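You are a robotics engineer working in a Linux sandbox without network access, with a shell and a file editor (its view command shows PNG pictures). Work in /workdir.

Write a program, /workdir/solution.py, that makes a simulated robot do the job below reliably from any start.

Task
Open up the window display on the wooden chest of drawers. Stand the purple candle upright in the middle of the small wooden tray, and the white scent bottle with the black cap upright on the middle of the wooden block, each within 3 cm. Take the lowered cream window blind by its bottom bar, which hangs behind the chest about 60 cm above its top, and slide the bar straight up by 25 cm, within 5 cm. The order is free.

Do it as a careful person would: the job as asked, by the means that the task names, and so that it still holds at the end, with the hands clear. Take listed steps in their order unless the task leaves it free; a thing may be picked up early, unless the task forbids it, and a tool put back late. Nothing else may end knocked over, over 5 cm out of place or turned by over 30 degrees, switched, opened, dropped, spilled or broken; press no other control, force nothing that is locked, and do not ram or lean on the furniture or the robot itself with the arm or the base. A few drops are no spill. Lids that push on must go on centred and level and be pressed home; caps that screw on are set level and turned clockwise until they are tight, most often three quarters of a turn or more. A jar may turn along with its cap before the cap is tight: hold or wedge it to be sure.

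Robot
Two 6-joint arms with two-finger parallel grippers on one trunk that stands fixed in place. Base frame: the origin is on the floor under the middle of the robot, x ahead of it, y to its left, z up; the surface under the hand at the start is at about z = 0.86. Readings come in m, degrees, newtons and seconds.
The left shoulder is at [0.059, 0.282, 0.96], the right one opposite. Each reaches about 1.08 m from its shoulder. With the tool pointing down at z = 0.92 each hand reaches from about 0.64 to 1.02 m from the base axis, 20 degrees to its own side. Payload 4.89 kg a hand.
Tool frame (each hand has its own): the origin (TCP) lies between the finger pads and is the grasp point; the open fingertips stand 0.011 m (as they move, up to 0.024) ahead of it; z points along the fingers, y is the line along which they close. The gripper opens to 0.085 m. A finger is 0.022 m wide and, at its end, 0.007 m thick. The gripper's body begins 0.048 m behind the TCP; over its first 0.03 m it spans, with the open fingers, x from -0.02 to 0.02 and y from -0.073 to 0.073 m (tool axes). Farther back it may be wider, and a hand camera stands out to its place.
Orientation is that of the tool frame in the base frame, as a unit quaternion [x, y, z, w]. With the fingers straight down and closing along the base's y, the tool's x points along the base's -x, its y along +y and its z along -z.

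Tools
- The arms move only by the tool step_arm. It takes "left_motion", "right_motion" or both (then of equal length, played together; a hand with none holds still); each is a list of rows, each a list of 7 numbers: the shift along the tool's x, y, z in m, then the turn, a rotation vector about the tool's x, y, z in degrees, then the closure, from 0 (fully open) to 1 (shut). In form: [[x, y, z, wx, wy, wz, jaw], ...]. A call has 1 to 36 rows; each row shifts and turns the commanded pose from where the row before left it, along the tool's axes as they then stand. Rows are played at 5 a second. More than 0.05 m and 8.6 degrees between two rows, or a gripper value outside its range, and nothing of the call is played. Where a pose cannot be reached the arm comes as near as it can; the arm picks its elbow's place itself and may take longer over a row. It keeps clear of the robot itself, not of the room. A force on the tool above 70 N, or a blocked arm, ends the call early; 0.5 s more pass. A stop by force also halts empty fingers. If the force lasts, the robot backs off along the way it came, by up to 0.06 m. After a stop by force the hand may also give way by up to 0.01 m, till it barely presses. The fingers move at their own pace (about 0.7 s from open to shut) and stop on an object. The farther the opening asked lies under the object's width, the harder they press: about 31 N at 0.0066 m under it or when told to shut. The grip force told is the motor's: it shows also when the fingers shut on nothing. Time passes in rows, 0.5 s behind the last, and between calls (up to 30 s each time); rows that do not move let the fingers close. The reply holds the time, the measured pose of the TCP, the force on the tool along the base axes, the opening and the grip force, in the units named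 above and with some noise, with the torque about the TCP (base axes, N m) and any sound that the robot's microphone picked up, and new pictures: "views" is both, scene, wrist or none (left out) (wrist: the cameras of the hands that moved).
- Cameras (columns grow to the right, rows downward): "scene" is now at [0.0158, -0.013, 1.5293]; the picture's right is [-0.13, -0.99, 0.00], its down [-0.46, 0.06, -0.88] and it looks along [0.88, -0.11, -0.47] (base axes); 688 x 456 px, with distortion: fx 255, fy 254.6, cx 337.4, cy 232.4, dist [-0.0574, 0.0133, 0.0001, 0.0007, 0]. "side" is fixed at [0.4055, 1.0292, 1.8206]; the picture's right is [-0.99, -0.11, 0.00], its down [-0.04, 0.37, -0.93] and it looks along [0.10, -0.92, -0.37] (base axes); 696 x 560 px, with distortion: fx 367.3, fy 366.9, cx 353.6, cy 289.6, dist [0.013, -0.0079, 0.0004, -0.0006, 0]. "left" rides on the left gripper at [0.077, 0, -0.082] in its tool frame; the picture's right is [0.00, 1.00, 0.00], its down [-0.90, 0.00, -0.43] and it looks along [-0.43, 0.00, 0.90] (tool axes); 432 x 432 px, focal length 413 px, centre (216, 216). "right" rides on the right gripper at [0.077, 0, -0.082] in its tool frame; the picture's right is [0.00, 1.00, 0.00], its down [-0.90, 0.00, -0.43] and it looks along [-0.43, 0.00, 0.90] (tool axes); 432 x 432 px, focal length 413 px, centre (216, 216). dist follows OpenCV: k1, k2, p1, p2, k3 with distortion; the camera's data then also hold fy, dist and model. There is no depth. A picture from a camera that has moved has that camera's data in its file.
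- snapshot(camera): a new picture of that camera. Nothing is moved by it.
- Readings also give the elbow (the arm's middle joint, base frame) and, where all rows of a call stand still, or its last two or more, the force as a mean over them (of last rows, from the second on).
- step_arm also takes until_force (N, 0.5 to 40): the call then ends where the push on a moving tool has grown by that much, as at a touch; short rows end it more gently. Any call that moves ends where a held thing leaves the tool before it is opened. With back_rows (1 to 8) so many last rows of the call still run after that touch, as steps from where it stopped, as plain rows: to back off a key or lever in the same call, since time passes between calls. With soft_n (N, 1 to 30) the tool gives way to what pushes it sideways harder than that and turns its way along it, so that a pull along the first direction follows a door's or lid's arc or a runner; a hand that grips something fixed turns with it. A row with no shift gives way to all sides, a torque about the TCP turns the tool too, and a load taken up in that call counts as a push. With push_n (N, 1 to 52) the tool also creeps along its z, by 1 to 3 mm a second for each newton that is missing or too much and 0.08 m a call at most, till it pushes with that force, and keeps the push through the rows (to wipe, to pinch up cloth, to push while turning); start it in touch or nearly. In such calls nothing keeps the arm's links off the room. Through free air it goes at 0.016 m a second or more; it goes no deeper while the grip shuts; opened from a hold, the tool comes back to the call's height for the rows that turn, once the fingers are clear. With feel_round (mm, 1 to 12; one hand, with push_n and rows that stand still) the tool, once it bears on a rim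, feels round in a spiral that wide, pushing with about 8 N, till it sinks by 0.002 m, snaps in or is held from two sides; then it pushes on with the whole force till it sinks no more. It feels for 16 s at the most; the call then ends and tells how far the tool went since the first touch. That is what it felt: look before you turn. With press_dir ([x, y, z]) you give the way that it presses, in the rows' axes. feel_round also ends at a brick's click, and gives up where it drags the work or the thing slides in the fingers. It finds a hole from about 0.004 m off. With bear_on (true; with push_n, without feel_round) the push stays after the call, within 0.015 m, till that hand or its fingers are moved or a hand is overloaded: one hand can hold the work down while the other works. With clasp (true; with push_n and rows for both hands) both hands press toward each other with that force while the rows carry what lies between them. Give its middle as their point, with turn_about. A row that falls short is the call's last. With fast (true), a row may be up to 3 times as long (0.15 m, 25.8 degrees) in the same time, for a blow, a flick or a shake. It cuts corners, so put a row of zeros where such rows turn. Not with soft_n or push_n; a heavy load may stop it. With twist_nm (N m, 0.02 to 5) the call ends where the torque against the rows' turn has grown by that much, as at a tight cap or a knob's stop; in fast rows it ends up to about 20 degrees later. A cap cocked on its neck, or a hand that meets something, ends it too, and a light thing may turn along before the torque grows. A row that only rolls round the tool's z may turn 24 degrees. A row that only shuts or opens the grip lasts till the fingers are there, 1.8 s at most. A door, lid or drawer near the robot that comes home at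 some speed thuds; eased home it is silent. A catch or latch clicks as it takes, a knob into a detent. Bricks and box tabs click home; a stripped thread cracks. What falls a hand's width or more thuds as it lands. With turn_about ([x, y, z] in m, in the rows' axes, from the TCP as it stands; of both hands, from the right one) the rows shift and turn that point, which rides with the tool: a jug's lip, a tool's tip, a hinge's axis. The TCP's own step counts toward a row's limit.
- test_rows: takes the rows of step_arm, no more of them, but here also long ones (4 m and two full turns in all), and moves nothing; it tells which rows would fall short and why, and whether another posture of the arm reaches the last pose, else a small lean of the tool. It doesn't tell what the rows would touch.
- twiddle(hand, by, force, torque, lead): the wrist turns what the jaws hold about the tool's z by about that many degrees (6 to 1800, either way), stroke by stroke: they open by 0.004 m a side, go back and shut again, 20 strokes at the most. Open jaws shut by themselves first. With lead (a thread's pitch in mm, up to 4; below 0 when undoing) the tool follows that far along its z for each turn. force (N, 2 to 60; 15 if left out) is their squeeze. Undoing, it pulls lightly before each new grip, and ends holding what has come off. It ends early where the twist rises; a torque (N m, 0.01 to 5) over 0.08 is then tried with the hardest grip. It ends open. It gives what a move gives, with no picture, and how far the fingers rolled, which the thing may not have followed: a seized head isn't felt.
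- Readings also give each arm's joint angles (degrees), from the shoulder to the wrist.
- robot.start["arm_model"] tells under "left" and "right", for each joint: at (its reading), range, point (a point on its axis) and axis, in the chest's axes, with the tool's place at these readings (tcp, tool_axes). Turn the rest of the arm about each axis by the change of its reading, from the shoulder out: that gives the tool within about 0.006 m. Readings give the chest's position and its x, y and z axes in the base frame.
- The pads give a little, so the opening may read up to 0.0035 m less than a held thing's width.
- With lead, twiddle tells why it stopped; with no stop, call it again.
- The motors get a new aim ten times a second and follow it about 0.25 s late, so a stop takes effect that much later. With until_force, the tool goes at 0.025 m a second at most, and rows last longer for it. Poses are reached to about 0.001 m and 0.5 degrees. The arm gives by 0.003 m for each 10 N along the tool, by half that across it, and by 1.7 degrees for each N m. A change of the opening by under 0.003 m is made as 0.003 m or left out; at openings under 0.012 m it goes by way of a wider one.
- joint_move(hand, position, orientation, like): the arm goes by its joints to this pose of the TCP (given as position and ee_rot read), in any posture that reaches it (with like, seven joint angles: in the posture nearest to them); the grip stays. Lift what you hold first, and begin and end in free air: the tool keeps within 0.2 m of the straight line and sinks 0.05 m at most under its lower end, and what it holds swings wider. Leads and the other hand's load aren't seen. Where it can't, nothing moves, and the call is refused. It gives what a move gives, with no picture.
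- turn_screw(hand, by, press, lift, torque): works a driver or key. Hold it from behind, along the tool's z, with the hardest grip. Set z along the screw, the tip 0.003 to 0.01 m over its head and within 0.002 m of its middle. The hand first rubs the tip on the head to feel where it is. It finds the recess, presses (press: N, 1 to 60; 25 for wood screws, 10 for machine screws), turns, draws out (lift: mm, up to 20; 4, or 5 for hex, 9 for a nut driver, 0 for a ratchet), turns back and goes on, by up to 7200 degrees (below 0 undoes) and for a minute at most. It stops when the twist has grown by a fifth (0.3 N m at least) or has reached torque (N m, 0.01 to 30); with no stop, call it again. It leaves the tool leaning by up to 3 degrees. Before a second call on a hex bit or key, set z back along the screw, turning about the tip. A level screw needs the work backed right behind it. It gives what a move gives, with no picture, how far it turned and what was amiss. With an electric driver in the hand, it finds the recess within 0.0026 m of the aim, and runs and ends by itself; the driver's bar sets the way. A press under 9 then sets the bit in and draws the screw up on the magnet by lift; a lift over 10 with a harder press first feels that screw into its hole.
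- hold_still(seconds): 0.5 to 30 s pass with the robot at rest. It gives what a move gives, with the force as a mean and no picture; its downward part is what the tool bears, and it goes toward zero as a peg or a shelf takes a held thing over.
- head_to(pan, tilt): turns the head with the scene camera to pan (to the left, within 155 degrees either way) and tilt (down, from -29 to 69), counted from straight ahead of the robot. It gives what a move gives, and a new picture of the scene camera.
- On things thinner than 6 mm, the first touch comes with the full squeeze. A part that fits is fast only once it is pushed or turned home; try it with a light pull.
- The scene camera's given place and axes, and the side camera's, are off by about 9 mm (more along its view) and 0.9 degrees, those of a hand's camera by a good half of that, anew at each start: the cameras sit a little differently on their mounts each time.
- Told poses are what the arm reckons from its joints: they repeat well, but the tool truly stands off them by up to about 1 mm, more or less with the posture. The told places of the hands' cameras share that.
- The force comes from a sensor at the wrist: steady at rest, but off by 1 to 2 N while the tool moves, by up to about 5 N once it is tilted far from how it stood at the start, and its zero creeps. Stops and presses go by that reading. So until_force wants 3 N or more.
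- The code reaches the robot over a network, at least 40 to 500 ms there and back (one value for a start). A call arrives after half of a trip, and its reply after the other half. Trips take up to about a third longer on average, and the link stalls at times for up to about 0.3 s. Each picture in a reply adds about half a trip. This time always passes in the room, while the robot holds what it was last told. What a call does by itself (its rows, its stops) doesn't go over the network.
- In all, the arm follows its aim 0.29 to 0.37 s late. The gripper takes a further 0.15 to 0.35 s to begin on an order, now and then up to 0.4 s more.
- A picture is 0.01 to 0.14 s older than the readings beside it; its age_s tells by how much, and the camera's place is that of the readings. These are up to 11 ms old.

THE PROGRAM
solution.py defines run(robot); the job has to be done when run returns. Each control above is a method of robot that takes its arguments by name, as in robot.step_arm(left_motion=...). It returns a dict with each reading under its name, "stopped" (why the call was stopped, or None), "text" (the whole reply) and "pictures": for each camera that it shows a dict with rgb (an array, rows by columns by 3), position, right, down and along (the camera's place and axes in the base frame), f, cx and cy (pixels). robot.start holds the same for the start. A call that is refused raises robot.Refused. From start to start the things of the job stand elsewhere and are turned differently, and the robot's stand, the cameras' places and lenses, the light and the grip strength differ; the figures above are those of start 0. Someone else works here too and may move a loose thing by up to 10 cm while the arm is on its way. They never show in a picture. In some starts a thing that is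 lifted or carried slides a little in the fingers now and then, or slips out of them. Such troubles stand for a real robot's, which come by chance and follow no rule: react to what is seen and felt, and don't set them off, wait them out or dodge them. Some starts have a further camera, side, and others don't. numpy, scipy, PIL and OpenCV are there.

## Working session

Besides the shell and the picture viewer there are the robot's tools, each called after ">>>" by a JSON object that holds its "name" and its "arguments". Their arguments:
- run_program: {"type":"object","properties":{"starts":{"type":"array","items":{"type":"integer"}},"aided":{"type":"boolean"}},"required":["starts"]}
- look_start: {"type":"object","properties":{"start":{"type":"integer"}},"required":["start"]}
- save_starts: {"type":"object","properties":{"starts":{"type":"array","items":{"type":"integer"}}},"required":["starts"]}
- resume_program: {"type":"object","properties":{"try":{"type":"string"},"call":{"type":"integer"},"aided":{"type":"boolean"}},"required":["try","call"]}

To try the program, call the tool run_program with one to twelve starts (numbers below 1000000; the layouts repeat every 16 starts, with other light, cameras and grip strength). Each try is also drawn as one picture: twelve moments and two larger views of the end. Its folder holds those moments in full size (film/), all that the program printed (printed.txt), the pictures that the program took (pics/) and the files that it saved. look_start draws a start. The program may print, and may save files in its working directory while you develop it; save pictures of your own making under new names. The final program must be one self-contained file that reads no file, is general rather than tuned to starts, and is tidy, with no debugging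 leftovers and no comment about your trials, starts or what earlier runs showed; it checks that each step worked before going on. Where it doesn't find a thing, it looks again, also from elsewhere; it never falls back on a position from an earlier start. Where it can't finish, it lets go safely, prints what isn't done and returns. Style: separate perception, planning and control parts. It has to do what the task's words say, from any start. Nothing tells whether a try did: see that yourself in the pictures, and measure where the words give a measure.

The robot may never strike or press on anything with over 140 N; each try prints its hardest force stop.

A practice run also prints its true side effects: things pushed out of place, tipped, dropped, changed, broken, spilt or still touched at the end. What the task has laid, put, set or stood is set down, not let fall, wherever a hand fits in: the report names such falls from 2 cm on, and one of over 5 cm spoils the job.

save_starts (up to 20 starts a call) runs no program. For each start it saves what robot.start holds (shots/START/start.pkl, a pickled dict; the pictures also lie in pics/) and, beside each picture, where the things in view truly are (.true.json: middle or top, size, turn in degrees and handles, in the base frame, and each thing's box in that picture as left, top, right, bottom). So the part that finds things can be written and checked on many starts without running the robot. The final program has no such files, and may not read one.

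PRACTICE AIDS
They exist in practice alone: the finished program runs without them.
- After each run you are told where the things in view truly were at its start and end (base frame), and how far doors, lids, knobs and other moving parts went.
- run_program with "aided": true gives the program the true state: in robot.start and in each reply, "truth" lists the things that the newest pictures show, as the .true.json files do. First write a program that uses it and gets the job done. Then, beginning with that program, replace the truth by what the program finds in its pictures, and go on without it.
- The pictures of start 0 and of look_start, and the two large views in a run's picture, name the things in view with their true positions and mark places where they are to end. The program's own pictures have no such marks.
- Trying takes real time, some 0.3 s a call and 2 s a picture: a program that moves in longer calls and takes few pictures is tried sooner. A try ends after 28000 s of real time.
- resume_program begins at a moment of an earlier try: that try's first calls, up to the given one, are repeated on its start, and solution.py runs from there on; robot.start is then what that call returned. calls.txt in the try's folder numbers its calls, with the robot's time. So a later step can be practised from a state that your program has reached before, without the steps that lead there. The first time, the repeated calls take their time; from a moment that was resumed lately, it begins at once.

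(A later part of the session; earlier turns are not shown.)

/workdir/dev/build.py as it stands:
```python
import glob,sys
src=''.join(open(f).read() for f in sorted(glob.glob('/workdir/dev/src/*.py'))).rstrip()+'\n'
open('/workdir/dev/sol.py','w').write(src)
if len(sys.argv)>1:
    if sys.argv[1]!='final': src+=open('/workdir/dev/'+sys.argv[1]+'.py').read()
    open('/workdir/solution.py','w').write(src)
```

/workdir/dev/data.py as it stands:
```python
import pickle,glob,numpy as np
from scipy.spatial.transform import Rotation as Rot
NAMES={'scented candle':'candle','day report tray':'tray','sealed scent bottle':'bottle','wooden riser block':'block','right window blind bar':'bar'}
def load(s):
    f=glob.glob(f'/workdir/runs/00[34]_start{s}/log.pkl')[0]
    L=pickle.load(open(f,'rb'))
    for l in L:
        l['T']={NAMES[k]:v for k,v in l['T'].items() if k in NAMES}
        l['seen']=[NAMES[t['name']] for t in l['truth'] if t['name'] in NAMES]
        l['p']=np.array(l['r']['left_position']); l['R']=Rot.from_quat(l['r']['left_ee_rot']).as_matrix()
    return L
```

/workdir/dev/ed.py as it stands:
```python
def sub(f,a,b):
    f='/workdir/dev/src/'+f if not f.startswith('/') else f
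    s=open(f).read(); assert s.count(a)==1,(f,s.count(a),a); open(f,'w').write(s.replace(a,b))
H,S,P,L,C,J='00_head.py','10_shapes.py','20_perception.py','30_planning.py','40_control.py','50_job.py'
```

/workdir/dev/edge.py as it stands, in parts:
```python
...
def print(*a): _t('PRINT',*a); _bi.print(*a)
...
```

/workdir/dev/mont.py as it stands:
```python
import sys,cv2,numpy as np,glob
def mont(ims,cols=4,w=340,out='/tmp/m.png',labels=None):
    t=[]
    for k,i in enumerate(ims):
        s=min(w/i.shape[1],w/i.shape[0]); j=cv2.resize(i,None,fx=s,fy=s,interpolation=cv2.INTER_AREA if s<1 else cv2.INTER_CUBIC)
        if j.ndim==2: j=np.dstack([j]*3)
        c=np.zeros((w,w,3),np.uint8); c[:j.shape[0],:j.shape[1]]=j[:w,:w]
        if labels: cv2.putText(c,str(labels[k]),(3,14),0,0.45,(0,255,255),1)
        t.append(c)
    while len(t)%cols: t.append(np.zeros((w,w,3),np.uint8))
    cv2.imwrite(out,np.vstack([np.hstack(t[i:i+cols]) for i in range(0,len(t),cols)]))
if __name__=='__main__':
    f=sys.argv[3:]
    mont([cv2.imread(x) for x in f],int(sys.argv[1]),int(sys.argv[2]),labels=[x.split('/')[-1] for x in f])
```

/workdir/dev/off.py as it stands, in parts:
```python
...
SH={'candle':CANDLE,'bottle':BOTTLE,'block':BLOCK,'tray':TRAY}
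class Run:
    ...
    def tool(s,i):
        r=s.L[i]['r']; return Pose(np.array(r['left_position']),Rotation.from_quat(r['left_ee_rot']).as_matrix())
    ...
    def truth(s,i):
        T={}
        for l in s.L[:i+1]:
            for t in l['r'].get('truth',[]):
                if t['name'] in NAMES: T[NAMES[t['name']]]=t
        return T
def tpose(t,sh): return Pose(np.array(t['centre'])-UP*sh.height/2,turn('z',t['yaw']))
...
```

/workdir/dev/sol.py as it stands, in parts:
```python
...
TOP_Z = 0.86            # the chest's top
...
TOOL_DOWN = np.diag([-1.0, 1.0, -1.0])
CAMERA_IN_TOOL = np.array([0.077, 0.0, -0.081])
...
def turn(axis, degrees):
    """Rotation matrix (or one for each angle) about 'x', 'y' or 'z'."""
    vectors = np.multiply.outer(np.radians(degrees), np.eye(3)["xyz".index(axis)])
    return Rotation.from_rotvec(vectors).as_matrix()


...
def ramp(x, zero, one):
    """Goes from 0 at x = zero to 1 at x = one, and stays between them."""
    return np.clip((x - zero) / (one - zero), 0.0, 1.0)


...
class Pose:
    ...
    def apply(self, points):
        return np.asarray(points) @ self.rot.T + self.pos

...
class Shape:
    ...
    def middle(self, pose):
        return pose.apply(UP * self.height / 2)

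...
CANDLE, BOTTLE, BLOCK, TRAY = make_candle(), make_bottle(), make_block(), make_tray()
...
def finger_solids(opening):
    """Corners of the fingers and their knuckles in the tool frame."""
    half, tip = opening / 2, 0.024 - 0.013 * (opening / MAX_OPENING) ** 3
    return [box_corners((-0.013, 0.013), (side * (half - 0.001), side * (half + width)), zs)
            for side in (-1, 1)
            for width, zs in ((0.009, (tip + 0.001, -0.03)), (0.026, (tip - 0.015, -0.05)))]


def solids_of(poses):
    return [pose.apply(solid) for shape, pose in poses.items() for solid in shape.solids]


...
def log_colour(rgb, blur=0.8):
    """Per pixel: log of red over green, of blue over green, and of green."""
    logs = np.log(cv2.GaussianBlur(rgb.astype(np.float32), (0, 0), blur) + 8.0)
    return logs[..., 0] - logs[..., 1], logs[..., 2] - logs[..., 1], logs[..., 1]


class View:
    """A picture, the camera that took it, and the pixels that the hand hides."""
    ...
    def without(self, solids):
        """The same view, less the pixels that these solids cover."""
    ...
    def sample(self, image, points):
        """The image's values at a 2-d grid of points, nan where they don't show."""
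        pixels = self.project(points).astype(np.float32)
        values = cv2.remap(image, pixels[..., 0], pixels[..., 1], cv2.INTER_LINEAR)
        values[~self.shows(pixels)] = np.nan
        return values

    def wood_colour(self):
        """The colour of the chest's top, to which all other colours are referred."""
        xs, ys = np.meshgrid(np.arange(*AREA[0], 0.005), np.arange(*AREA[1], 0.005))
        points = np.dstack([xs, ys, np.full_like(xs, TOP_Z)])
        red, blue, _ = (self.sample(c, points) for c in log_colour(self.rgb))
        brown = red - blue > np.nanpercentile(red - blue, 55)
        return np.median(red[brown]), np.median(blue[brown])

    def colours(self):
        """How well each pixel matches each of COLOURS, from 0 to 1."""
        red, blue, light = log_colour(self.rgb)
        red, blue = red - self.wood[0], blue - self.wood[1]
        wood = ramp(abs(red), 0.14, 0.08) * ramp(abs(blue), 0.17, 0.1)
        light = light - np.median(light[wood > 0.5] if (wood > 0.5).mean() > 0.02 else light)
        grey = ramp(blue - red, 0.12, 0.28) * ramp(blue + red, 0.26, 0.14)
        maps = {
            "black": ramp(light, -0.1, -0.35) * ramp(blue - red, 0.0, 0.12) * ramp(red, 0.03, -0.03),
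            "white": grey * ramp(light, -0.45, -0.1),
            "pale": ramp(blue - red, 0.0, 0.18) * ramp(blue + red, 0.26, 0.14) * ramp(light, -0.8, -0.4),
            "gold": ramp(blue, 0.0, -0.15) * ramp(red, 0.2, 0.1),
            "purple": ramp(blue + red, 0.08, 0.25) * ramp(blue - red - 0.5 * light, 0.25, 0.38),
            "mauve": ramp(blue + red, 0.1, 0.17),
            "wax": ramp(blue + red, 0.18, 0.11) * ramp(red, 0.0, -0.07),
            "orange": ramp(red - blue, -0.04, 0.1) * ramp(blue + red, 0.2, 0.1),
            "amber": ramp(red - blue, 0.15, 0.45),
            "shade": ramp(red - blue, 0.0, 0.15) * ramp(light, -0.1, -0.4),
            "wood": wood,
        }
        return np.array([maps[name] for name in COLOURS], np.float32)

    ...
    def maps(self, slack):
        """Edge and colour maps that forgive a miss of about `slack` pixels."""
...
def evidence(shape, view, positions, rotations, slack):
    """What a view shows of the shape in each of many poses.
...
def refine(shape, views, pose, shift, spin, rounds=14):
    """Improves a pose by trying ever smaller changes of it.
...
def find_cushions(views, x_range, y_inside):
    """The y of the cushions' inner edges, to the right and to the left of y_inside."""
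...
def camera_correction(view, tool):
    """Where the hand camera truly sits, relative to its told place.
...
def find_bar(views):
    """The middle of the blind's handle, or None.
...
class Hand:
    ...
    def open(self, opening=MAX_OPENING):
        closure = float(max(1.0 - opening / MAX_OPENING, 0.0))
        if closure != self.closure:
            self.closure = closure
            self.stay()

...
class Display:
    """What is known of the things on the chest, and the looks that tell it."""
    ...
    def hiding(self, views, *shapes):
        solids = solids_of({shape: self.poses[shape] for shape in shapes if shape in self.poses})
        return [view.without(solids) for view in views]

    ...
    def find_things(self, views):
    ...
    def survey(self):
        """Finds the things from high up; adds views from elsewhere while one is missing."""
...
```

View /tmp/m.png

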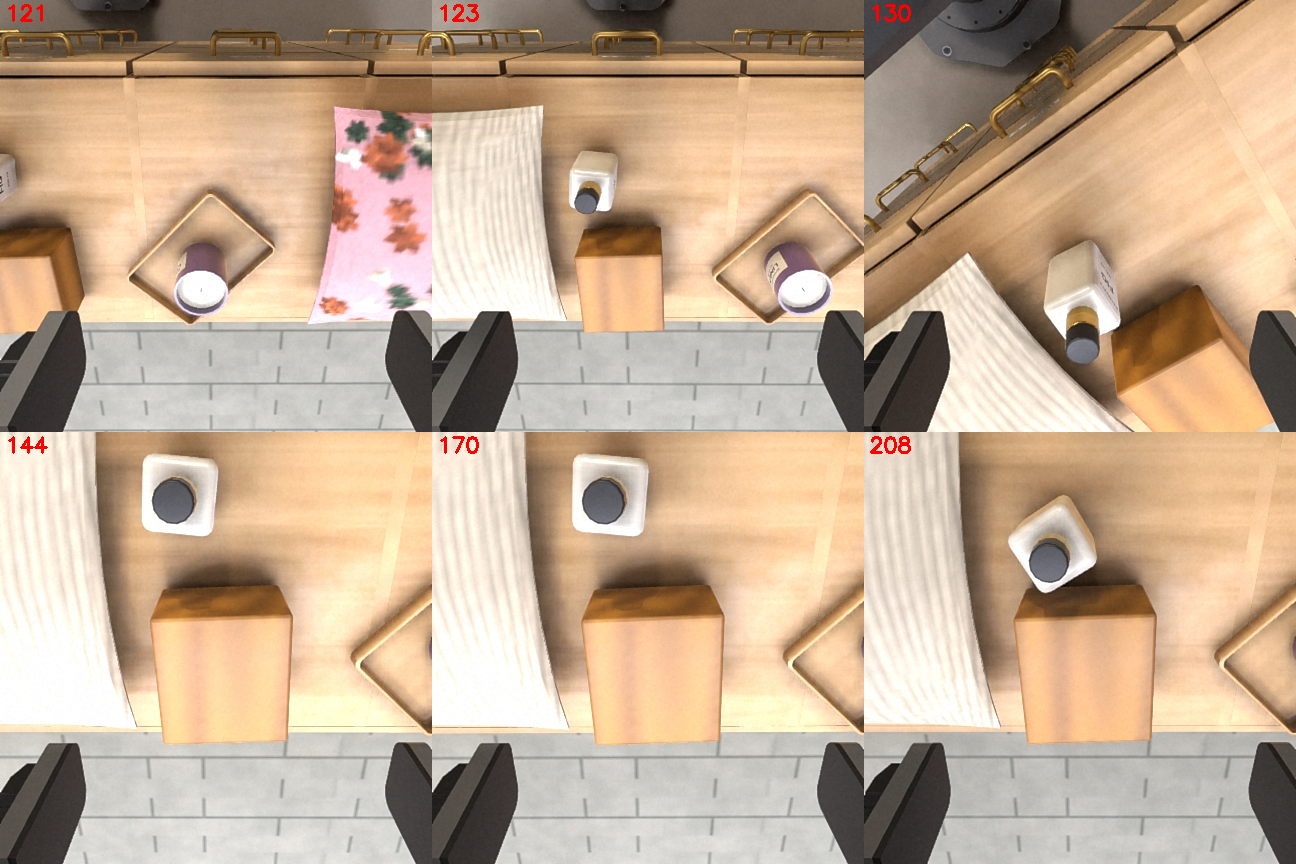

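View /workdir/runs/019_start1010/film.png

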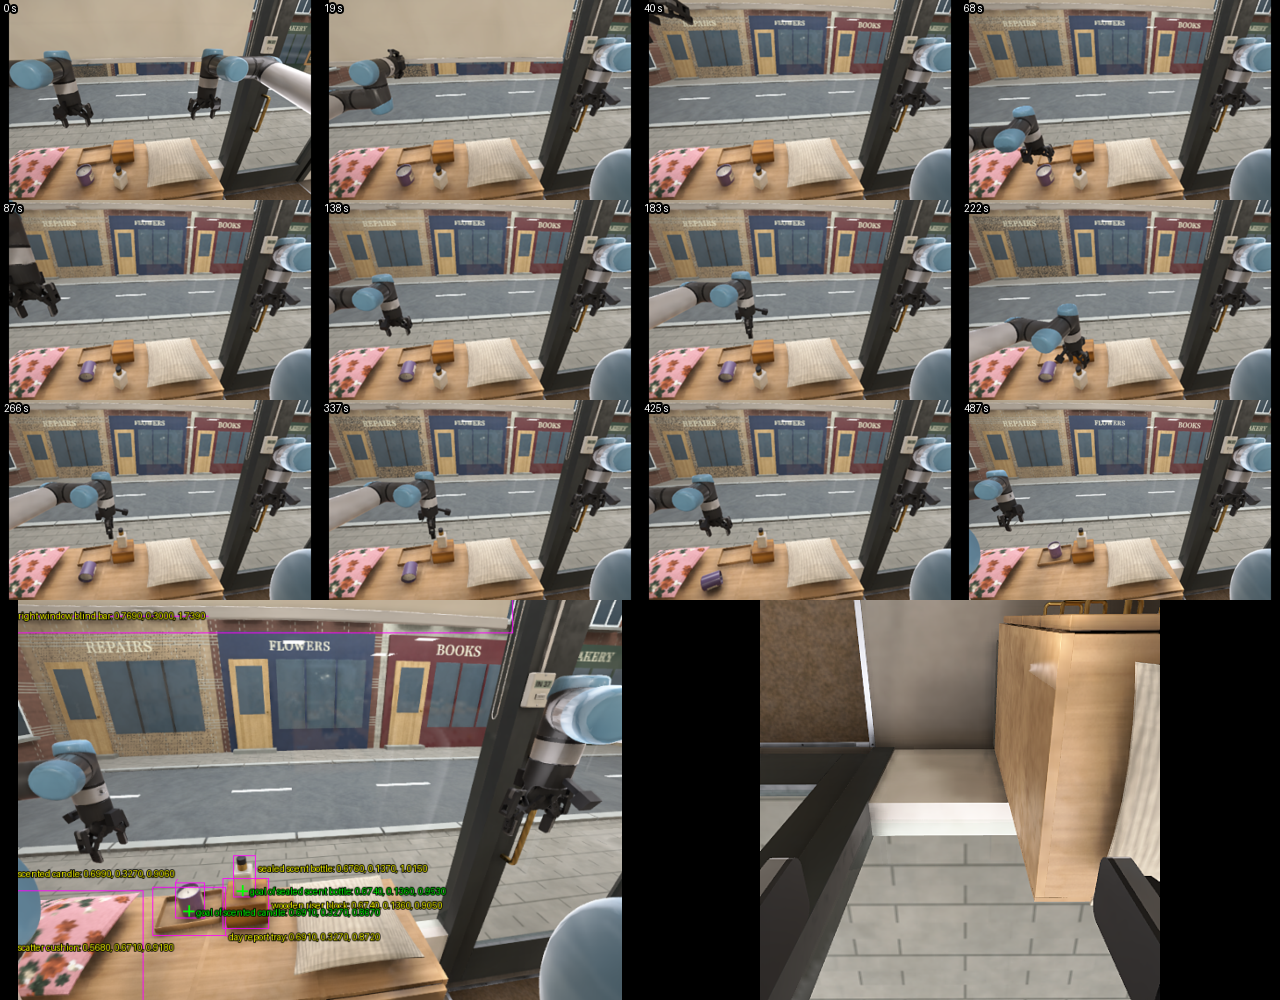

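```bash
cd /workdir; cat runs/019_start1005/pics/144_left.json; echo; cat dev/off.py; cat > dev/pics.py <<'E'
"""offline views from a run's saved pics"""
import sys,json,glob; sys.path.insert(0,'/workdir/dev')
from sol import *
import sol
CAM_ROT=None
def pic(run,n):
    j=json.load(open(f'/workdir/runs/{run}/pics/{n:03d}_left.json')); j['rgb']=cv2.imread(f'/workdir/runs/{run}/pics/{n:03d}_left.png')[...,::-1].copy(); return j
def tool_of(run,p):
    p0=pic(run,0); A=lambda p:Rotation.from_matrix(np.array([p['right'],p['down'],p['along']]).T).as_matrix()
    rel=TOOL_DOWN.T@A(p0); rot=A(p)@rel.T
    return Pose(np.array(p['position'])-rot@CAMERA_IN_TOOL,rot)
def nums(run): return [int(f.split('/')[-1][:3]) for f in sorted(glob.glob(f'/workdir/runs/{run}/pics/*_left.png'))]
class Pics:
    def __init__(s,run):
        s.run=run; s.n=nums(run); s.corr=None; s.wood=None
        v=s.view(s.n[1]); s.corr=camera_correction(v,tool_of(run,pic(run,s.n[1])))
        s.survey=[n for n in s.n[1:] if pic(run,n)['along'][2]<-.88 and pic(run,n)['position'][2]>1.4]
        s.wood=np.mean([s.view(n).wood_colour() for n in s.survey[:2]],axis=0)
    def view(s,n,opening=.085):
        p=pic(s.run,n); v=View(p,s.corr); v.wood=s.wood; t=tool_of(s.run,p)
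        return v.without([t.apply(x) for x in finger_solids(opening)])
E
cd dev; python3 - <<'E'
from pics import *
np.set_printoptions(precision=2,suppress=True)
Q=Pics('019_start1005'); print(Q.corr.pos,Q.wood,Q.survey)
blk=Pose(np.array([.614,.035,TOP_Z]),turn('z',2))
for n in (30,123,144,170,208):
  for yaw in (2,92):
    v=Q.view(n); s=refine(BLOCK,[v],Pose(blk.pos,turn('z',yaw)),(.003,.003,0),(0,0,3.))
    e=evidence(BLOCK,v,s.pose.pos[None],s.pose.rot[None],.001)
    print(n,yaw,round(s.score,3),'edge',e[1]/(e[2]+2),'col',(e[3]/(e[4]+1e-9))[0,[7,8]],e[4][0,[7,8]])
v=Q.view(144); r,b,l=log_colour(v.rgb); r-=Q.wood[0]; b-=Q.wood[1]
for name,(u,w) in dict(top=(220,250),side=(230,170),wood=(350,100)).items(): print(name,v.rgb[w,u],r[w,u],b[w,u])
E
```

```text
{"position": [0.4322, 0.0338, 1.2701], "right": [-0.0013, 1.0, -0.0008], "down": [0.9032, 0.0014, 0.4292], "along": [0.4292, -0.0002, -0.9032], "f": 413.0, "cx": 216.0, "cy": 216.0, "age_s": 0.044}
import sys,pickle,glob,importlib,time
sys.path.insert(0,'/workdir/dev')
from sol import *
from mont import mont
from data import NAMES
np.set_printoptions(precision=4,suppress=True,linewidth=200)
SH={'candle':CANDLE,'bottle':BOTTLE,'block':BLOCK,'tray':TRAY}
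class Run:
    def __init__(s,name):
        s.L=pickle.load(open(f'/workdir/runs/{name}/log.pkl','rb')); s.corr=None; s.wood=None
        s.corr=camera_correction(View(s.pic(0)),s.tool(0))
        dn=[i for i,l in enumerate(s.L) if 'left' in l['pics'] and s.tool(i).rot[2,2]<-.95][:2]
        s.wood=np.mean([s.view(i).wood_colour() for i in dn],axis=0)
    def tool(s,i):
        r=s.L[i]['r']; return Pose(np.array(r['left_position']),Rotation.from_quat(r['left_ee_rot']).as_matrix())
    def pic(s,i): return dict(s.L[i]['pics']['left'],position=s.tool(i).apply(CAMERA_IN_TOOL))
    def view(s,i):
        if 'left' not in s.L[i]['pics']:
            v=View(s.L[i]['pics']['scene']); v.wood=v.wood_colour(); return v
        v=View(s.pic(i),s.corr); v.wood=s.wood
        return v.without([s.tool(i).apply(x) for x in finger_solids(s.L[i]['r']['left_width'])])
    def truth(s,i):
        T={}
        for l in s.L[:i+1]:
            for t in l['r'].get('truth',[]):
                if t['name'] in NAMES: T[NAMES[t['name']]]=t
        return T
def tpose(t,sh): return Pose(np.array(t['centre'])-UP*sh.height/2,turn('z',t['yaw']))
def draw(v,items,z=2,img=None):
    im=cv2.resize((v.rgb[...,::-1] if img is None else np.dstack([(img*255).clip(0,255).astype(np.uint8)]*3)).copy(),None,fx=z,fy=z,interpolation=cv2.INTER_CUBIC)
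    im[cv2.resize(v.clear,None,fx=z,fy=z,interpolation=0)==0]//=2
    for sh,p in items:
        for u in v.project(p.apply(sh.edges[:,:3])): cv2.circle(im,tuple(((u+.5)*z).astype(int).tolist()),1,(0,255,0),-1)
        for u in v.project(p.apply(sh.spots[:,:3])): cv2.circle(im,tuple(((u+.5)*z).astype(int).tolist()),1,(0,0,255),-1)
    return im
def fp(p): return None if p is None else f'{p.pos} yaw {np.degrees(np.arctan2(p.rot[1,0],p.rot[0,0])):.0f} tilt {p.tilt:.0f} az {np.degrees(np.arctan2(p.rot[1,2],p.rot[0,2])):.0f}'
[-0.01 -0.    0.  ] [ 0.22 -0.26] [28, 30, 55, 57, 88, 90, 121, 123, 147, 149, 186, 188, 227, 229]
30 2 0.666 edge [0.57] col [0.56 1.  ] [16.    5.06]
30 92 0.543 edge [0.37] col [0.6 1. ] [16.    5.05]
123 2 0.688 edge [0.58] col [0.64 1.  ] [16.  5.]
123 92 0.547 edge [0.36] col [0.66 1.  ] [16.    5.06]
144 2 0.29 edge [0.27] col [0.32 0.46] [16.    2.54]
144 92 0.429 edge [0.32] col [0.35 1.  ] [16.    2.96]
170 2 0.428 edge [0.57] col [0.21 1.  ] [16.    3.02]
170 92 0.481 edge [0.33] col [0.4 1. ] [16.    3.02]
208 2 0.611 edge [0.55] col [0.6  0.75] [16.    3.01]
208 92 0.474 edge [0.33] col [0.61 0.75] [16.    3.03]
top [255 222 169] -0.07841845 0.00040838122
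side [156  97  40] 0.21359996 -0.5169153
wood [255 211 160] -0.04204102 -0.010350019
```

```bash
cd /workdir/dev; nproc; cat ev3.py | head -50; cat data.py | head -30; ls ../shots | wc -l; ls ../runs | awk -F_ '{print $1}' | uniq -c | tr '\n' ' '
```

```text
2
"""offline evaluation of the survey + study on logged runs: ev3.py glob [all]"""
import os; os.environ['OMP_NUM_THREADS']='1'; os.environ['OPENBLAS_NUM_THREADS']='1'
import sys,re; sys.path.insert(0,'/workdir/dev')
from off import *
import sol
from multiprocessing import Pool
cv2.setNumThreads(1)
def groups(R):
    G=[]; i=0; n=len(R.L)
    hi=lambda k: k<n and 'left' in R.L[k]['pics'] and R.tool(k).rot[2,2]<-.99 and abs(R.tool(k).pos[2]-1.35)<.01
    while i<n:
        if hi(i) and hi(i+1):
            j=i+2
            while hi(j): j+=1
            st=[]
            while True:
                dy=lambda k: abs((R.tool(j).yaw-R.tool(j+k).yaw+180)%360-180) if j+k<n else 0
                m=3 if abs(dy(2)-130)<2 else 4 if abs(dy(3)-160)<3 and abs(dy(2)-135)<3 else 0
                if not m: break
                st.append((j,m)); j+=m
            G.append((i,st)); i=j
        else: i+=1
    return G
def handle(name):
    m=re.findall(r'find_bar -> \[([^\]]*)\]',open(f'/workdir/runs/{name}/trace.txt').read())
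    return np.array(m[-1].split(),float)
def desc(sh,p,t):
    if p is None: return f'{sh.name} NONE (true {t["centre"]} tilt {t.get("tilt")})'
    e=(sh.middle(p)-t['centre'])*1000
    return f'{sh.name} e {e.round().astype(int)} tilt {p.tilt:.0f}/{t.get("tilt")} az {np.degrees(np.arctan2(p.rot[1,2],p.rot[0,2])):.0f}'+(' !!!' if np.abs(e).max()>14 or abs(p.tilt-t.get('tilt',0))>12 else '')
def job(a):
    name,i,st,g0=a; R=Run(name); T=R.truth(i+1); out=[]
    last=[]; bo=sol.best_of
    def b2(s):
        s=list(s); last[:]=sorted([round(float(x.score),2) for x in s])[::-1]; return bo(s)
    D=Display(None,None,None,handle(name))
    def cush(V):
        D.cushions=find_cushions(D.hiding(V,*D.poses),(D.x_range[0]+.05,D.x_range[1]-.1),np.mean([p.pos[1] for p in D.poses.values()]))
    if g0!=i:
        T0=R.truth(g0+1); D.poses={SH[k]:tpose(T0[k],SH[k]) for k in ('candle','bottle')}
        for k in ('block','tray'): D.poses[SH[k]]=tpose(T0[k],SH[k])
        cush([R.view(g0),R.view(g0+1)])
    t=time.process_time(); V=[R.view(i),R.view(i+1)]; D.find_things(V)
    sc=lambda sh,V: match(sh,V,D.poses[sh].pos[None],D.poses[sh].rot[None],.001)[0] if sh in D.poses else 0
    out.append(f'{name} #{i} '+' | '.join(desc(SH[k],D.poses.get(SH[k]),T[k])+f' s{sc(SH[k],V):.2f}' for k in ('candle','bottle'))+''.join(f' | {k} '+('NONE !!!' if SH[k] not in D.poses else f'{np.hypot(*(D.poses[SH[k]].pos-T[k]["centre"])[:2])*1000:.0f}') for k in ('block','tray'))+f' {time.process_time()-t:.0f}s')
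    for j,m in st:
        V=[R.view(j+k) for k in range(m)]; c=(R.tool(j).pos+R.tool(j+m-1).pos)/2-[.08*(m==4),0,0]; V=(V+V[1:2])[:4]
        for sh in (CANDLE,BOTTLE):
            if sh in D.poses and np.hypot(*(sh.middle(D.poses[sh])-c-[.05,0,0])[:2])<.07:
                it=iter(V); D.view_from=lambda t: next(it); D.study(sh)
import pickle,glob,numpy as np
from scipy.spatial.transform import Rotation as Rot
NAMES={'scented candle':'candle','day report tray':'tray','sealed scent bottle':'bottle','wooden riser block':'block','right window blind bar':'bar'}
def load(s):
    f=glob.glob(f'/workdir/runs/00[34]_start{s}/log.pkl')[0]
    L=pickle.load(open(f,'rb'))
    for l in L:
        l['T']={NAMES[k]:v for k,v in l['T'].items() if k in NAMES}
        l['seen']=[NAMES[t['name']] for t in l['truth'] if t['name'] in NAMES]
        l['p']=np.array(l['r']['left_position']); l['R']=Rot.from_quat(l['r']['left_ee_rot']).as_matrix()
    return L
16
      1 002       4 003      12 004       2 005       6 006       6 007      12 008       8 009       1 010       6 011       1 012       6 013       8 014      12 015       4 016       1 017       1 018      12 019 
```

```bash
cd /workdir/dev; cat > margin.py <<'E'
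"""true-pose match scores on logged runs: margin.py tag"""
import os; os.environ['OMP_NUM_THREADS']='1'; os.environ['OPENBLAS_NUM_THREADS']='1'
import sys; sys.path.insert(0,'/workdir/dev')
from off import *
from multiprocessing import Pool
cv2.setNumThreads(1)
def job(name):
    try: R=Run(name)
    except Exception as e: return []
    out=[]; dn=[i for i,l in enumerate(R.L) if 'left' in l['pics'] and R.tool(i).rot[2,2]<-.99]
    if len(dn)<5 or not R.truth(dn[1]): return []
    def sc(k,idx,kind):
        T=R.truth(idx[-1]); 
        if len(T)<5 or any(T[q].get('tilt') for q in SH): return
        P={SH[q]:tpose(T[q],SH[q]) for q in SH}; sh=SH[k]
        hide=[q for q in ((CANDLE,BOTTLE) if k!='candle' else (BOTTLE,)) if q is not sh]+([BLOCK] if k=='tray' and kind=='survey' else [])
        V=[R.view(i).without(solids_of({q:P[q] for q in hide})) for i in idx]
        s=refine(sh,V,P[sh],(.003,.003,0),(0,0,3.),rounds=9)
        out.append((name,k,kind,idx[-1],float(s.score),float((V[0].rgb[...,0]>250).mean())))
    for k in SH: sc(k,dn[:2],'survey')
    seen=set()
    for i in dn[2:]:
        if R.L[i]['r']['left_finger_force']>5 or R.tool(i).pos[2]>1.3: continue
        T=R.truth(i); t=R.tool(i)
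        for k in SH:
            c=np.array(T[k]['centre']); aim=(t.pos-t.rot@([.19,0,0]-CAMERA_IN_TOOL*[1,1,0]) if k in('tray','block') else t.pos)
            kind='close' if k in('tray','block') else 'high' if t.pos[2]>1.1 else 'low'
            if np.hypot(*(aim-c)[:2])<.015 and (k,kind) not in seen: seen.add((k,kind)); sc(k,[i],kind)
    return out
if __name__=='__main__':
    names={d.split('_start')[1]:d.split('/')[-1] for d in sorted(glob.glob('/workdir/runs/0*')) if os.path.exists(d+'/log.pkl') and '006'<=d.split('/')[-1][:3] and d.split('/')[-1][:3] not in('017','018')}
    with Pool(2) as p: out=sum(p.map(job,list(names.values()),1),[])
    pickle.dump(out,open(f'/tmp/margin_{sys.argv[1]}.pkl','wb'))
    for key in sorted({o[1:3] for o in out}):
        a=sorted((o for o in out if o[1:3]==key),key=lambda o:o[4])
        print(key,len(a),'median %.2f'%a[len(a)//2][4],'lowest',' '.join(f'{o[4]:.2f}({o[0].split("start")[1]},clip{o[5]:.2f})' for o in a[:4]))
E
time python3 margin.py old
```

```text
('block', 'close') 44 median 0.68 lowest 0.59(0,clip0.17) 0.63(22,clip0.00) 0.64(54,clip0.00) 0.65(50,clip0.00)
('block', 'survey') 62 median 0.71 lowest 0.65(46,clip0.01) 0.66(30,clip0.01) 0.66(14,clip0.00) 0.66(62,clip0.06)
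('bottle', 'high') 44 median 0.65 lowest 0.60(71,clip0.00) 0.61(61,clip0.00) 0.62(19,clip0.00) 0.62(37,clip0.01)
('bottle', 'low') 44 median 0.67 lowest 0.62(37,clip0.00) 0.62(61,clip0.00) 0.62(71,clip0.00) 0.64(28,clip0.00)
('bottle', 'survey') 62 median 0.63 lowest 0.57(44,clip0.00) 0.57(61,clip0.00) 0.59(21,clip0.00) 0.59(28,clip0.00)
('candle', 'high') 59 median 0.72 lowest 0.57(63,clip0.20) 0.66(64,clip0.00) 0.66(68,clip0.13) 0.67(20,clip0.02)
('candle', 'low') 59 median 0.72 lowest 0.67(60,clip0.00) 0.68(29,clip0.00) 0.68(44,clip0.00) 0.69(68,clip0.27)
('candle', 'survey') 62 median 0.69 lowest 0.63(44,clip0.00) 0.64(16,clip0.07) 0.65(0,clip0.20) 0.65(41,clip0.06)
('tray', 'close') 59 median 0.73 lowest 0.63(0,clip0.30) 0.69(71,clip0.00) 0.70(39,clip0.00) 0.70(17,clip0.18)
('tray', 'survey') 62 median 0.73 lowest 0.67(0,clip0.20) 0.70(19,clip0.00) 0.70(50,clip0.00) 0.70(52,clip0.00)
real	0m29.948s
user	0m54.414s
sys	0m3.413s
```

```bash
cd /workdir/dev; python3 - <<'E'
from pics import *
import glob
for d in sorted(glob.glob('/workdir/runs/019*')):
    r=d.split('/')[-1]; n=nums(r); c=[(pic(r,k)['rgb'][...,0]>250).mean() for k in n[6:]]; g=[(pic(r,k)['rgb'][...,1]>250).mean() for k in n[6:]]; print(r,'clip red %.2f max %.2f green max %.2f'%(np.median(c),max(c),max(g)), 'median',np.median(pic(r,n[8])['rgb'].reshape(-1,3),axis=0))
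E
python3 - <<'E'
s=open('/workdir/dev/margin.py').read()
s=s.replace("    out=[]; dn=","""    g=float(os.environ.get('GAIN',0))
    if g:   # bring the wood's red to this level
        dn=[i for i,l in enumerate(R.L) if 'left' in l['pics'] and R.tool(i).rot[2,2]<-.99]
        if len(dn)<5: return []
        k=g/np.percentile(R.L[dn[2]]['pics']['left']['rgb'][...,0],70)
        for i in dn: R.L[i]['pics']['left']['rgb']=np.clip(R.L[i]['pics']['left']['rgb']*k,0,255).astype(np.uint8)
        R.wood=np.mean([R.view(i).wood_colour() for i in dn[:2]],axis=0)
    out=[]; dn=""",1)
open('/workdir/dev/margin.py','w').write(s)
E
for g in 275 300; do echo GAIN $g; GAIN=$g python3 margin.py old$g; done
```

```text
019_start1000 clip red 0.02 max 0.17 green max 0.01 median [183. 164. 137.]
019_start1001 clip red 0.00 max 0.03 green max 0.01 median [187. 161. 132.]
019_start1002 clip red 0.00 max 0.00 green max 0.00 median [154. 140. 116.]
019_start1003 clip red 0.00 max 0.01 green max 0.00 median [185. 155. 127.]
019_start1004 clip red 0.02 max 0.08 green max 0.01 median [180. 164. 132.]
019_start1005 clip red 0.16 max 0.40 green max 0.22 median [229. 202. 163.]
019_start1006 clip red 0.00 max 0.00 green max 0.00 median [177. 144. 122.]
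019_start1007 clip red 0.01 max 0.06 green max 0.02 median [166. 151. 125.]
019_start1008 clip red 0.00 max 0.01 green max 0.00 median [180. 150. 119.]
019_start1009 clip red 0.00 max 0.00 green max 0.00 median [178. 146. 123.]
019_start1010 clip red 0.00 max 0.05 green max 0.00 median [157. 142. 110.]
019_start1011 clip red 0.00 max 0.01 green max 0.01 median [170. 148. 114.]
GAIN 275
('block', 'close') 44 median 0.39 lowest 0.23(0,clip0.39) 0.25(58,clip0.75) 0.27(60,clip0.43) 0.27(54,clip0.40)
('block', 'survey') 62 median 0.45 lowest 0.11(20,clip0.43) 0.15(29,clip0.56) 0.29(53,clip0.22) 0.30(30,clip0.63)
('bottle', 'high') 44 median 0.65 lowest 0.60(71,clip0.37) 0.61(67,clip0.67) 0.61(61,clip0.50) 0.61(3,clip0.64)
('bottle', 'low') 44 median 0.66 lowest 0.60(67,clip0.50) 0.60(37,clip0.34) 0.61(61,clip0.33) 0.62(71,clip0.43)
('bottle', 'survey') 62 median 0.62 lowest 0.56(67,clip0.68) 0.56(61,clip0.59) 0.56(53,clip0.22) 0.57(3,clip0.50)
('candle', 'high') 59 median 0.69 lowest 0.53(63,clip0.62) 0.61(47,clip0.39) 0.61(31,clip0.41) 0.63(15,clip0.38)
('candle', 'low') 59 median 0.66 lowest 0.56(67,clip0.48) 0.56(63,clip0.41) 0.59(64,clip0.40) 0.60(58,clip0.45)
('candle', 'survey') 62 median 0.67 lowest 0.62(57,clip0.59) 0.63(44,clip0.24) 0.63(64,clip0.27) 0.63(22,clip0.40)
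('tray', 'close') 59 median 0.43 lowest 0.19(29,clip0.78) 0.34(43,clip0.47) 0.34(60,clip0.45) 0.34(3,clip0.59)
('tray', 'survey') 62 median 0.51 lowest 0.22(57,clip0.59) 0.23(30,clip0.63) 0.28(73,clip0.30) 0.29(29,clip0.56)
GAIN 300
('block', 'close') 44 median 0.32 lowest 0.12(0,clip0.57) 0.18(71,clip0.71) 0.21(64,clip0.49) 0.24(28,clip0.53)
('block', 'survey') 62 median 0.38 lowest 0.00(20,clip0.63) 0.00(28,clip0.41) 0.12(44,clip0.32) 0.14(29,clip0.64)
('bottle', 'high') 44 median 0.65 lowest 0.58(7,clip0.71) 0.58(67,clip0.73) 0.60(3,clip0.74) 0.60(71,clip0.52)
('bottle', 'low') 44 median 0.66 lowest 0.57(67,clip0.61) 0.58(37,clip0.42) 0.59(3,clip0.61) 0.60(61,clip0.42)
('bottle', 'survey') 62 median 0.62 lowest 0.52(55,clip0.62) 0.52(3,clip0.63) 0.53(58,clip0.59) 0.54(53,clip0.33)
('candle', 'high') 59 median 0.68 lowest 0.49(63,clip0.76) 0.60(31,clip0.48) 0.60(47,clip0.46) 0.61(15,clip0.47)
('candle', 'low') 59 median 0.64 lowest 0.49(67,clip0.55) 0.54(63,clip0.51) 0.55(64,clip0.54) 0.55(18,clip0.60)
('candle', 'survey') 62 median 0.65 lowest 0.60(57,clip0.64) 0.61(61,clip0.66) 0.61(44,clip0.32) 0.61(60,clip0.47)
('tray', 'close') 59 median 0.33 lowest 0.00(29,clip0.82) 0.14(40,clip0.60) 0.20(31,clip0.48) 0.22(59,clip0.70)
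('tray', 'survey') 62 median 0.39 lowest 0.17(30,clip0.68) 0.20(57,clip0.64) 0.20(41,clip0.42) 0.21(46,clip0.58)
```

```bash
cd /workdir/dev; python3 - <<'E'
from ed import *
sub(P,'''    def wood_colour(self):
''','''    def glare(self):
        """Per pixel, from 0 to 1: whether it is so bright that its red is cut off."""
        return ramp(cv2.GaussianBlur(self.rgb[..., 0].astype(np.float32), (0, 0), 0.8), 243.0, 252.0)

    def wood_colour(self):
''')
sub(P,'''        return np.median(red[brown]), np.median(blue[brown])
''','''        glare = self.sample(self.glare(), points)
        true_red = brown & (glare <= np.percentile(glare[brown], 5))
        return np.median(red[true_red]), np.median(blue[brown])
''')
sub(P,'''        red, blue = red - self.wood[0], blue - self.wood[1]
''','''        red, blue = red - self.wood[0], blue - self.wood[1]
        # From orange through wood to white, red falls as blue rises; that stands in for a cut-off red.
        red = red + self.glare() * np.maximum(-0.8 * blue - red, 0.0)
''')
E
python3 build.py; for g in 0 275 300; do echo GAIN $g; GAIN=$g python3 margin.py new$g; done
```

```text
GAIN 0
('block', 'close') 44 median 0.68 lowest 0.63(22,clip0.00) 0.64(54,clip0.00) 0.65(0,clip0.17) 0.65(50,clip0.00)
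('block', 'survey') 62 median 0.71 lowest 0.65(46,clip0.01) 0.66(30,clip0.01) 0.66(14,clip0.00) 0.66(62,clip0.06)
('bottle', 'high') 44 median 0.65 lowest 0.60(71,clip0.00) 0.61(61,clip0.00) 0.62(19,clip0.00) 0.62(37,clip0.01)
('bottle', 'low') 44 median 0.67 lowest 0.62(37,clip0.00) 0.62(61,clip0.00) 0.62(71,clip0.00) 0.64(28,clip0.00)
('bottle', 'survey') 62 median 0.63 lowest 0.57(44,clip0.00) 0.57(61,clip0.00) 0.59(21,clip0.00) 0.59(28,clip0.00)
('candle', 'high') 59 median 0.72 lowest 0.57(63,clip0.20) 0.66(64,clip0.00) 0.66(68,clip0.13) 0.67(20,clip0.02)
('candle', 'low') 59 median 0.72 lowest 0.67(60,clip0.00) 0.68(29,clip0.00) 0.68(44,clip0.00) 0.69(68,clip0.27)
('candle', 'survey') 62 median 0.69 lowest 0.63(44,clip0.00) 0.64(16,clip0.07) 0.65(0,clip0.20) 0.65(41,clip0.06)
('tray', 'close') 59 median 0.73 lowest 0.69(71,clip0.00) 0.70(39,clip0.00) 0.70(17,clip0.18) 0.70(75,clip0.00)
('tray', 'survey') 62 median 0.73 lowest 0.70(19,clip0.00) 0.70(50,clip0.00) 0.70(52,clip0.00) 0.70(33,clip0.13)
GAIN 275
('block', 'close') 44 median 0.67 lowest 0.25(58,clip0.75) 0.27(29,clip0.74) 0.28(22,clip0.75) 0.48(50,clip0.56)
('block', 'survey') 62 median 0.70 lowest 0.32(29,clip0.56) 0.58(30,clip0.63) 0.65(46,clip0.39) 0.65(67,clip0.68)
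('bottle', 'high') 44 median 0.65 lowest 0.61(71,clip0.37) 0.61(61,clip0.50) 0.62(19,clip0.39) 0.63(37,clip0.53)
('bottle', 'low') 44 median 0.67 lowest 0.62(61,clip0.33) 0.62(37,clip0.34) 0.63(71,clip0.43) 0.64(67,clip0.50)
('bottle', 'survey') 62 median 0.63 lowest 0.58(44,clip0.24) 0.59(61,clip0.59) 0.59(21,clip0.18) 0.59(19,clip0.25)
('candle', 'high') 59 median 0.68 lowest 0.53(63,clip0.62) 0.61(31,clip0.41) 0.61(47,clip0.39) 0.63(15,clip0.38)
('candle', 'low') 59 median 0.66 lowest 0.58(63,clip0.41) 0.58(64,clip0.40) 0.59(67,clip0.48) 0.60(58,clip0.45)
('candle', 'survey') 62 median 0.67 lowest 0.60(44,clip0.24) 0.63(64,clip0.27) 0.63(20,clip0.43) 0.63(0,clip0.31)
('tray', 'close') 59 median 0.72 lowest 0.31(29,clip0.78) 0.41(67,clip0.72) 0.51(38,clip0.46) 0.53(3,clip0.59)
('tray', 'survey') 62 median 0.71 lowest 0.50(29,clip0.56) 0.52(67,clip0.68) 0.58(20,clip0.43) 0.59(61,clip0.59)
GAIN 300
('block', 'close') 44 median 0.66 lowest 0.25(58,clip0.82) 0.27(29,clip0.80) 0.27(7,clip0.76) 0.30(61,clip0.79)
('block', 'survey') 62 median 0.68 lowest 0.34(30,clip0.68) 0.37(46,clip0.58) 0.38(29,clip0.64) 0.43(58,clip0.59)
('bottle', 'high') 44 median 0.65 lowest 0.61(67,clip0.73) 0.61(61,clip0.56) 0.61(71,clip0.52) 0.62(37,clip0.63)
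('bottle', 'low') 44 median 0.67 lowest 0.60(67,clip0.61) 0.62(29,clip0.52) 0.62(61,clip0.42) 0.63(37,clip0.42)
('bottle', 'survey') 62 median 0.63 lowest 0.57(67,clip0.71) 0.58(61,clip0.66) 0.58(44,clip0.32) 0.59(3,clip0.63)
('candle', 'high') 59 median 0.68 lowest 0.49(63,clip0.76) 0.60(31,clip0.48) 0.60(47,clip0.46) 0.61(15,clip0.47)
('candle', 'low') 59 median 0.65 lowest 0.52(18,clip0.60) 0.53(63,clip0.51) 0.54(64,clip0.54) 0.55(67,clip0.55)
('candle', 'survey') 62 median 0.66 lowest 0.62(44,clip0.32) 0.62(64,clip0.36) 0.62(20,clip0.63) 0.62(0,clip0.46)
('tray', 'close') 59 median 0.62 lowest 0.20(29,clip0.82) 0.35(67,clip0.78) 0.35(3,clip0.72) 0.36(44,clip0.57)
('tray', 'survey') 62 median 0.65 lowest 0.31(20,clip0.63) 0.38(67,clip0.71) 0.38(57,clip0.64) 0.40(29,clip0.64)
```

```bash
cd /workdir/dev; python3 - <<'E'
from ed import *
sub(P,'''    def glare(self):
        """Per pixel, from 0 to 1: whether it is so bright that its red is cut off."""
        return ramp(cv2.GaussianBlur(self.rgb[..., 0].astype(np.float32), (0, 0), 0.8), 243.0, 252.0)
''','''    def glare(self, channel):
        """Per pixel, from 0 to 1: whether it is so bright that this colour channel is cut off."""
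        return ramp(cv2.GaussianBlur(self.rgb[..., channel].astype(np.float32), (0, 0), 0.8), 243.0, 252.0)
''')
sub(P,"self.sample(self.glare(), points)","self.sample(self.glare(0), points)")
sub(P,'''        red = red + self.glare() * np.maximum(-0.8 * blue - red, 0.0)
''','''        red = red + self.glare(0) * np.maximum(-0.8 * blue - red, 0.0)
        bleached = self.glare(1) * (1 - self.glare(2))      # may be any light, warm colour
''')
sub(P,'''            "orange": ramp(red - blue, -0.04, 0.1) * ramp(blue + red, 0.2, 0.1),
''','''            "orange": np.maximum(ramp(red - blue, -0.04, 0.1) * ramp(blue + red, 0.2, 0.1), 0.5 * bleached),
''')
sub(P,'''            "wood": wood,
''','''            "wood": np.maximum(wood, 0.5 * bleached),
''')
E
python3 build.py; for g in 275 300; do echo GAIN $g; GAIN=$g python3 margin.py new$g | grep -E "block|tray"; done; for g in 110 ; do echo GAIN $g; GAIN=$g python3 margin.py new$g; done
```

```text
GAIN 275
('block', 'close') 44 median 0.67 lowest 0.63(22,clip0.75) 0.63(61,clip0.68) 0.64(32,clip0.45) 0.64(0,clip0.39)
('block', 'survey') 62 median 0.70 lowest 0.65(46,clip0.39) 0.65(29,clip0.56) 0.65(30,clip0.63) 0.65(14,clip0.22)
('tray', 'close') 59 median 0.72 lowest 0.40(29,clip0.78) 0.50(67,clip0.72) 0.62(3,clip0.59) 0.63(38,clip0.46)
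('tray', 'survey') 62 median 0.72 lowest 0.57(67,clip0.68) 0.59(29,clip0.56) 0.62(61,clip0.59) 0.63(20,clip0.43)
GAIN 300
('block', 'close') 44 median 0.67 lowest 0.61(58,clip0.82) 0.63(61,clip0.79) 0.64(22,clip0.80) 0.64(18,clip0.71)
('block', 'survey') 62 median 0.69 lowest 0.62(46,clip0.58) 0.64(30,clip0.68) 0.64(29,clip0.64) 0.65(14,clip0.33)
('tray', 'close') 59 median 0.66 lowest 0.28(29,clip0.82) 0.35(67,clip0.78) 0.44(38,clip0.66) 0.45(64,clip0.62)
('tray', 'survey') 62 median 0.68 lowest 0.46(67,clip0.71) 0.47(29,clip0.64) 0.51(61,clip0.66) 0.57(20,clip0.63)
GAIN 110
('block', 'close') 44 median 0.69 lowest 0.60(0,clip0.00) 0.62(54,clip0.00) 0.63(22,clip0.00) 0.65(38,clip0.00)
('block', 'survey') 62 median 0.71 lowest 0.66(46,clip0.00) 0.66(14,clip0.00) 0.66(30,clip0.00) 0.67(62,clip0.00)
('bottle', 'high') 44 median 0.64 lowest 0.60(71,clip0.00) 0.61(61,clip0.00) 0.62(19,clip0.00) 0.62(37,clip0.00)
('bottle', 'low') 44 median 0.66 lowest 0.61(37,clip0.00) 0.61(71,clip0.00) 0.62(61,clip0.00) 0.63(10,clip0.00)
('bottle', 'survey') 62 median 0.62 lowest 0.56(44,clip0.00) 0.57(61,clip0.00) 0.58(10,clip0.00) 0.59(28,clip0.00)
('candle', 'high') 59 median 0.71 lowest 0.56(63,clip0.00) 0.66(64,clip0.00) 0.66(20,clip0.00) 0.66(68,clip0.00)
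('candle', 'low') 59 median 0.71 lowest 0.67(60,clip0.00) 0.67(29,clip0.00) 0.68(44,clip0.00) 0.68(68,clip0.00)
('candle', 'survey') 62 median 0.68 lowest 0.63(0,clip0.00) 0.64(44,clip0.00) 0.64(16,clip0.00) 0.64(41,clip0.00)
('tray', 'close') 59 median 0.72 lowest 0.66(0,clip0.00) 0.69(71,clip0.00) 0.69(39,clip0.00) 0.70(75,clip0.00)
('tray', 'survey') 62 median 0.73 lowest 0.67(0,clip0.00) 0.69(19,clip0.00) 0.70(50,clip0.00) 0.70(33,clip0.00)
```

```bash
cd /workdir/dev; cat > stress.py <<'E'
"""full perception on altered pictures: stress.py mode[,mode] N"""
import os; os.environ['OMP_NUM_THREADS']='1'; os.environ['OPENBLAS_NUM_THREADS']='1'
import sys,re; sys.path.insert(0,'/workdir/dev')
from off import *
from ev3 import handle
from multiprocessing import Pool
cv2.setNumThreads(1)
def job(a):
    name,mode=a; R=Run(name); rng=np.random.default_rng(1)
    dn=[i for i,l in enumerate(R.L) if 'left' in l['pics'] and R.tool(i).rot[2,2]<-.99]
    corr0=R.corr; h0=find_bar([R.view(1),R.view(2)]); h1=find_bar([R.view(dn[0]-2),R.view(dn[0]-1)])
    lev=np.percentile(R.L[dn[2]]['pics']['left']['rgb'][...,0],70)
    for i in range(dn[1]+1):
        im=R.L[i]['pics']['left']['rgb'].astype(np.float32)
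        if mode[0]=='g': im*=float(mode[1:])/lev
        if mode=='blur': im=cv2.GaussianBlur(im,(0,0),1.0)
        if mode=='noise': im+=rng.normal(0,5,im.shape)
        if mode=='warm': im*=[1.08,1,.88]
        if mode=='cold': im*=[.9,1,1.12]
        R.L[i]['pics']['left']['rgb']=im.clip(0,255).astype(np.uint8)
    R.corr=camera_correction(View(R.pic(0)),R.tool(0)); bad=[]
    if R.corr is None: bad.append('corr None')
    elif np.linalg.norm(R.corr.pos-corr0.pos)>.003: bad.append(f'corr {R.corr.pos-corr0.pos}')
    R.wood=np.mean([R.view(i).wood_colour() for i in dn[:2]],axis=0)
    for tag,ref,idx in(('bar',h0,(1,2)),('bar2',h1,(dn[0]-2,dn[0]-1))):
        h=find_bar([R.view(i) for i in idx])
        if h is None or np.abs(h-ref).max()>.006: bad.append(f'{tag} {None if h is None else (1000*(h-ref)).round()}')
    D=Display(None,None,None,h0); V=[R.view(i) for i in dn[:2]]; D.find_things(V); T=R.truth(dn[1])
    for k,sh in SH.items():
        p=D.poses.get(sh)
        if p is None: bad.append(k+' None'); continue
        e=np.linalg.norm(sh.middle(p)-T[k]['centre']); dy=(p.yaw-T[k]['yaw']+sh.symmetry/2)%sh.symmetry-sh.symmetry/2 if sh.symmetry else 0
        if e>.012 or p.tilt>1 or abs(dy)>6: bad.append(f'{k} e{e*1000:.0f} tilt{p.tilt:.0f} yaw{dy:.0f}')
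    c=np.array(find_cushions(D.hiding(V,*D.poses),(D.x_range[0]+.05,D.x_range[1]-.1),np.mean([p.pos[1] for p in D.poses.values()])))-h0[1]
    if np.abs(c-[-.315,.215]).max()>.03: bad.append(f'cush {c.round(3)}')
    return name,mode,bad
if __name__=='__main__':
    names={d.split('_start')[1]:d.split('/')[-1] for d in sorted(glob.glob('/workdir/runs/0*')) if os.path.exists(d+'/log.pkl') and '008'<=d.split('/')[-1][:3]<'017'}
    names=list(names.values())[::-1][:int(sys.argv[2])]
    for mode in sys.argv[1].split(','):
        with Pool(2) as p: out=p.map(job,[(n,mode) for n in names],1)
        print(mode,len(out),'bad:',sum(bool(o[2]) for o in out),flush=True)
        for o in out:
            if o[2]: print('   ',o[0],o[2],flush=True)
E
time python3 stress.py g270,none 24
```

```text
g270 24 bad: 6
    015_start67 ['tray e13 tilt0 yaw0', 'cush [0.002 0.006]']
    015_start61 ['cush [-0.316  0.156]']
    015_start59 ['bar [-7.  1. -1.]']
    015_start58 ['cush [-0.244  0.22 ]']
    014_start55 ['cush [-0.318  0.082]']
    014_start50 ['cush [-0.315  0.061]']
none 24 bad: 1
    015_start61 ['bottle e8 tilt13 yaw-4']
real	2m53.397s
user	5m36.641s
sys	0m2.446s
```

```bash
cd /workdir/dev; python3 - <<'E'
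from off import *
rows=[]
for name in ('015_start67','014_start50'):
    R=Run(name); dn=[i for i,l in enumerate(R.L) if 'left' in l['pics'] and R.tool(i).rot[2,2]<-.99]
    lev=np.percentile(R.L[dn[2]]['pics']['left']['rgb'][...,0],70)
    for i in dn[:2]: R.L[i]['pics']['left']['rgb']=(R.L[i]['pics']['left']['rgb']*(270/lev)).clip(0,255).astype(np.uint8)
    R.wood=np.mean([R.view(i).wood_colour() for i in dn[:2]],axis=0); print(lev,R.wood)
    row=[]
    for i in dn[:2]:
        v=R.view(i); row+=[v.rgb[...,::-1],np.dstack([(v.maps(0)[1][-1]*255).astype(np.uint8)]*3)]
    rows.append(np.hstack(row))
cv2.imwrite('/tmp/m.png',cv2.resize(np.vstack(rows),None,fx=.8,fy=.8))
E
```

```text
175.0 [ 0.2176 -0.2527]
176.0 [ 0.2227 -0.2862]
```

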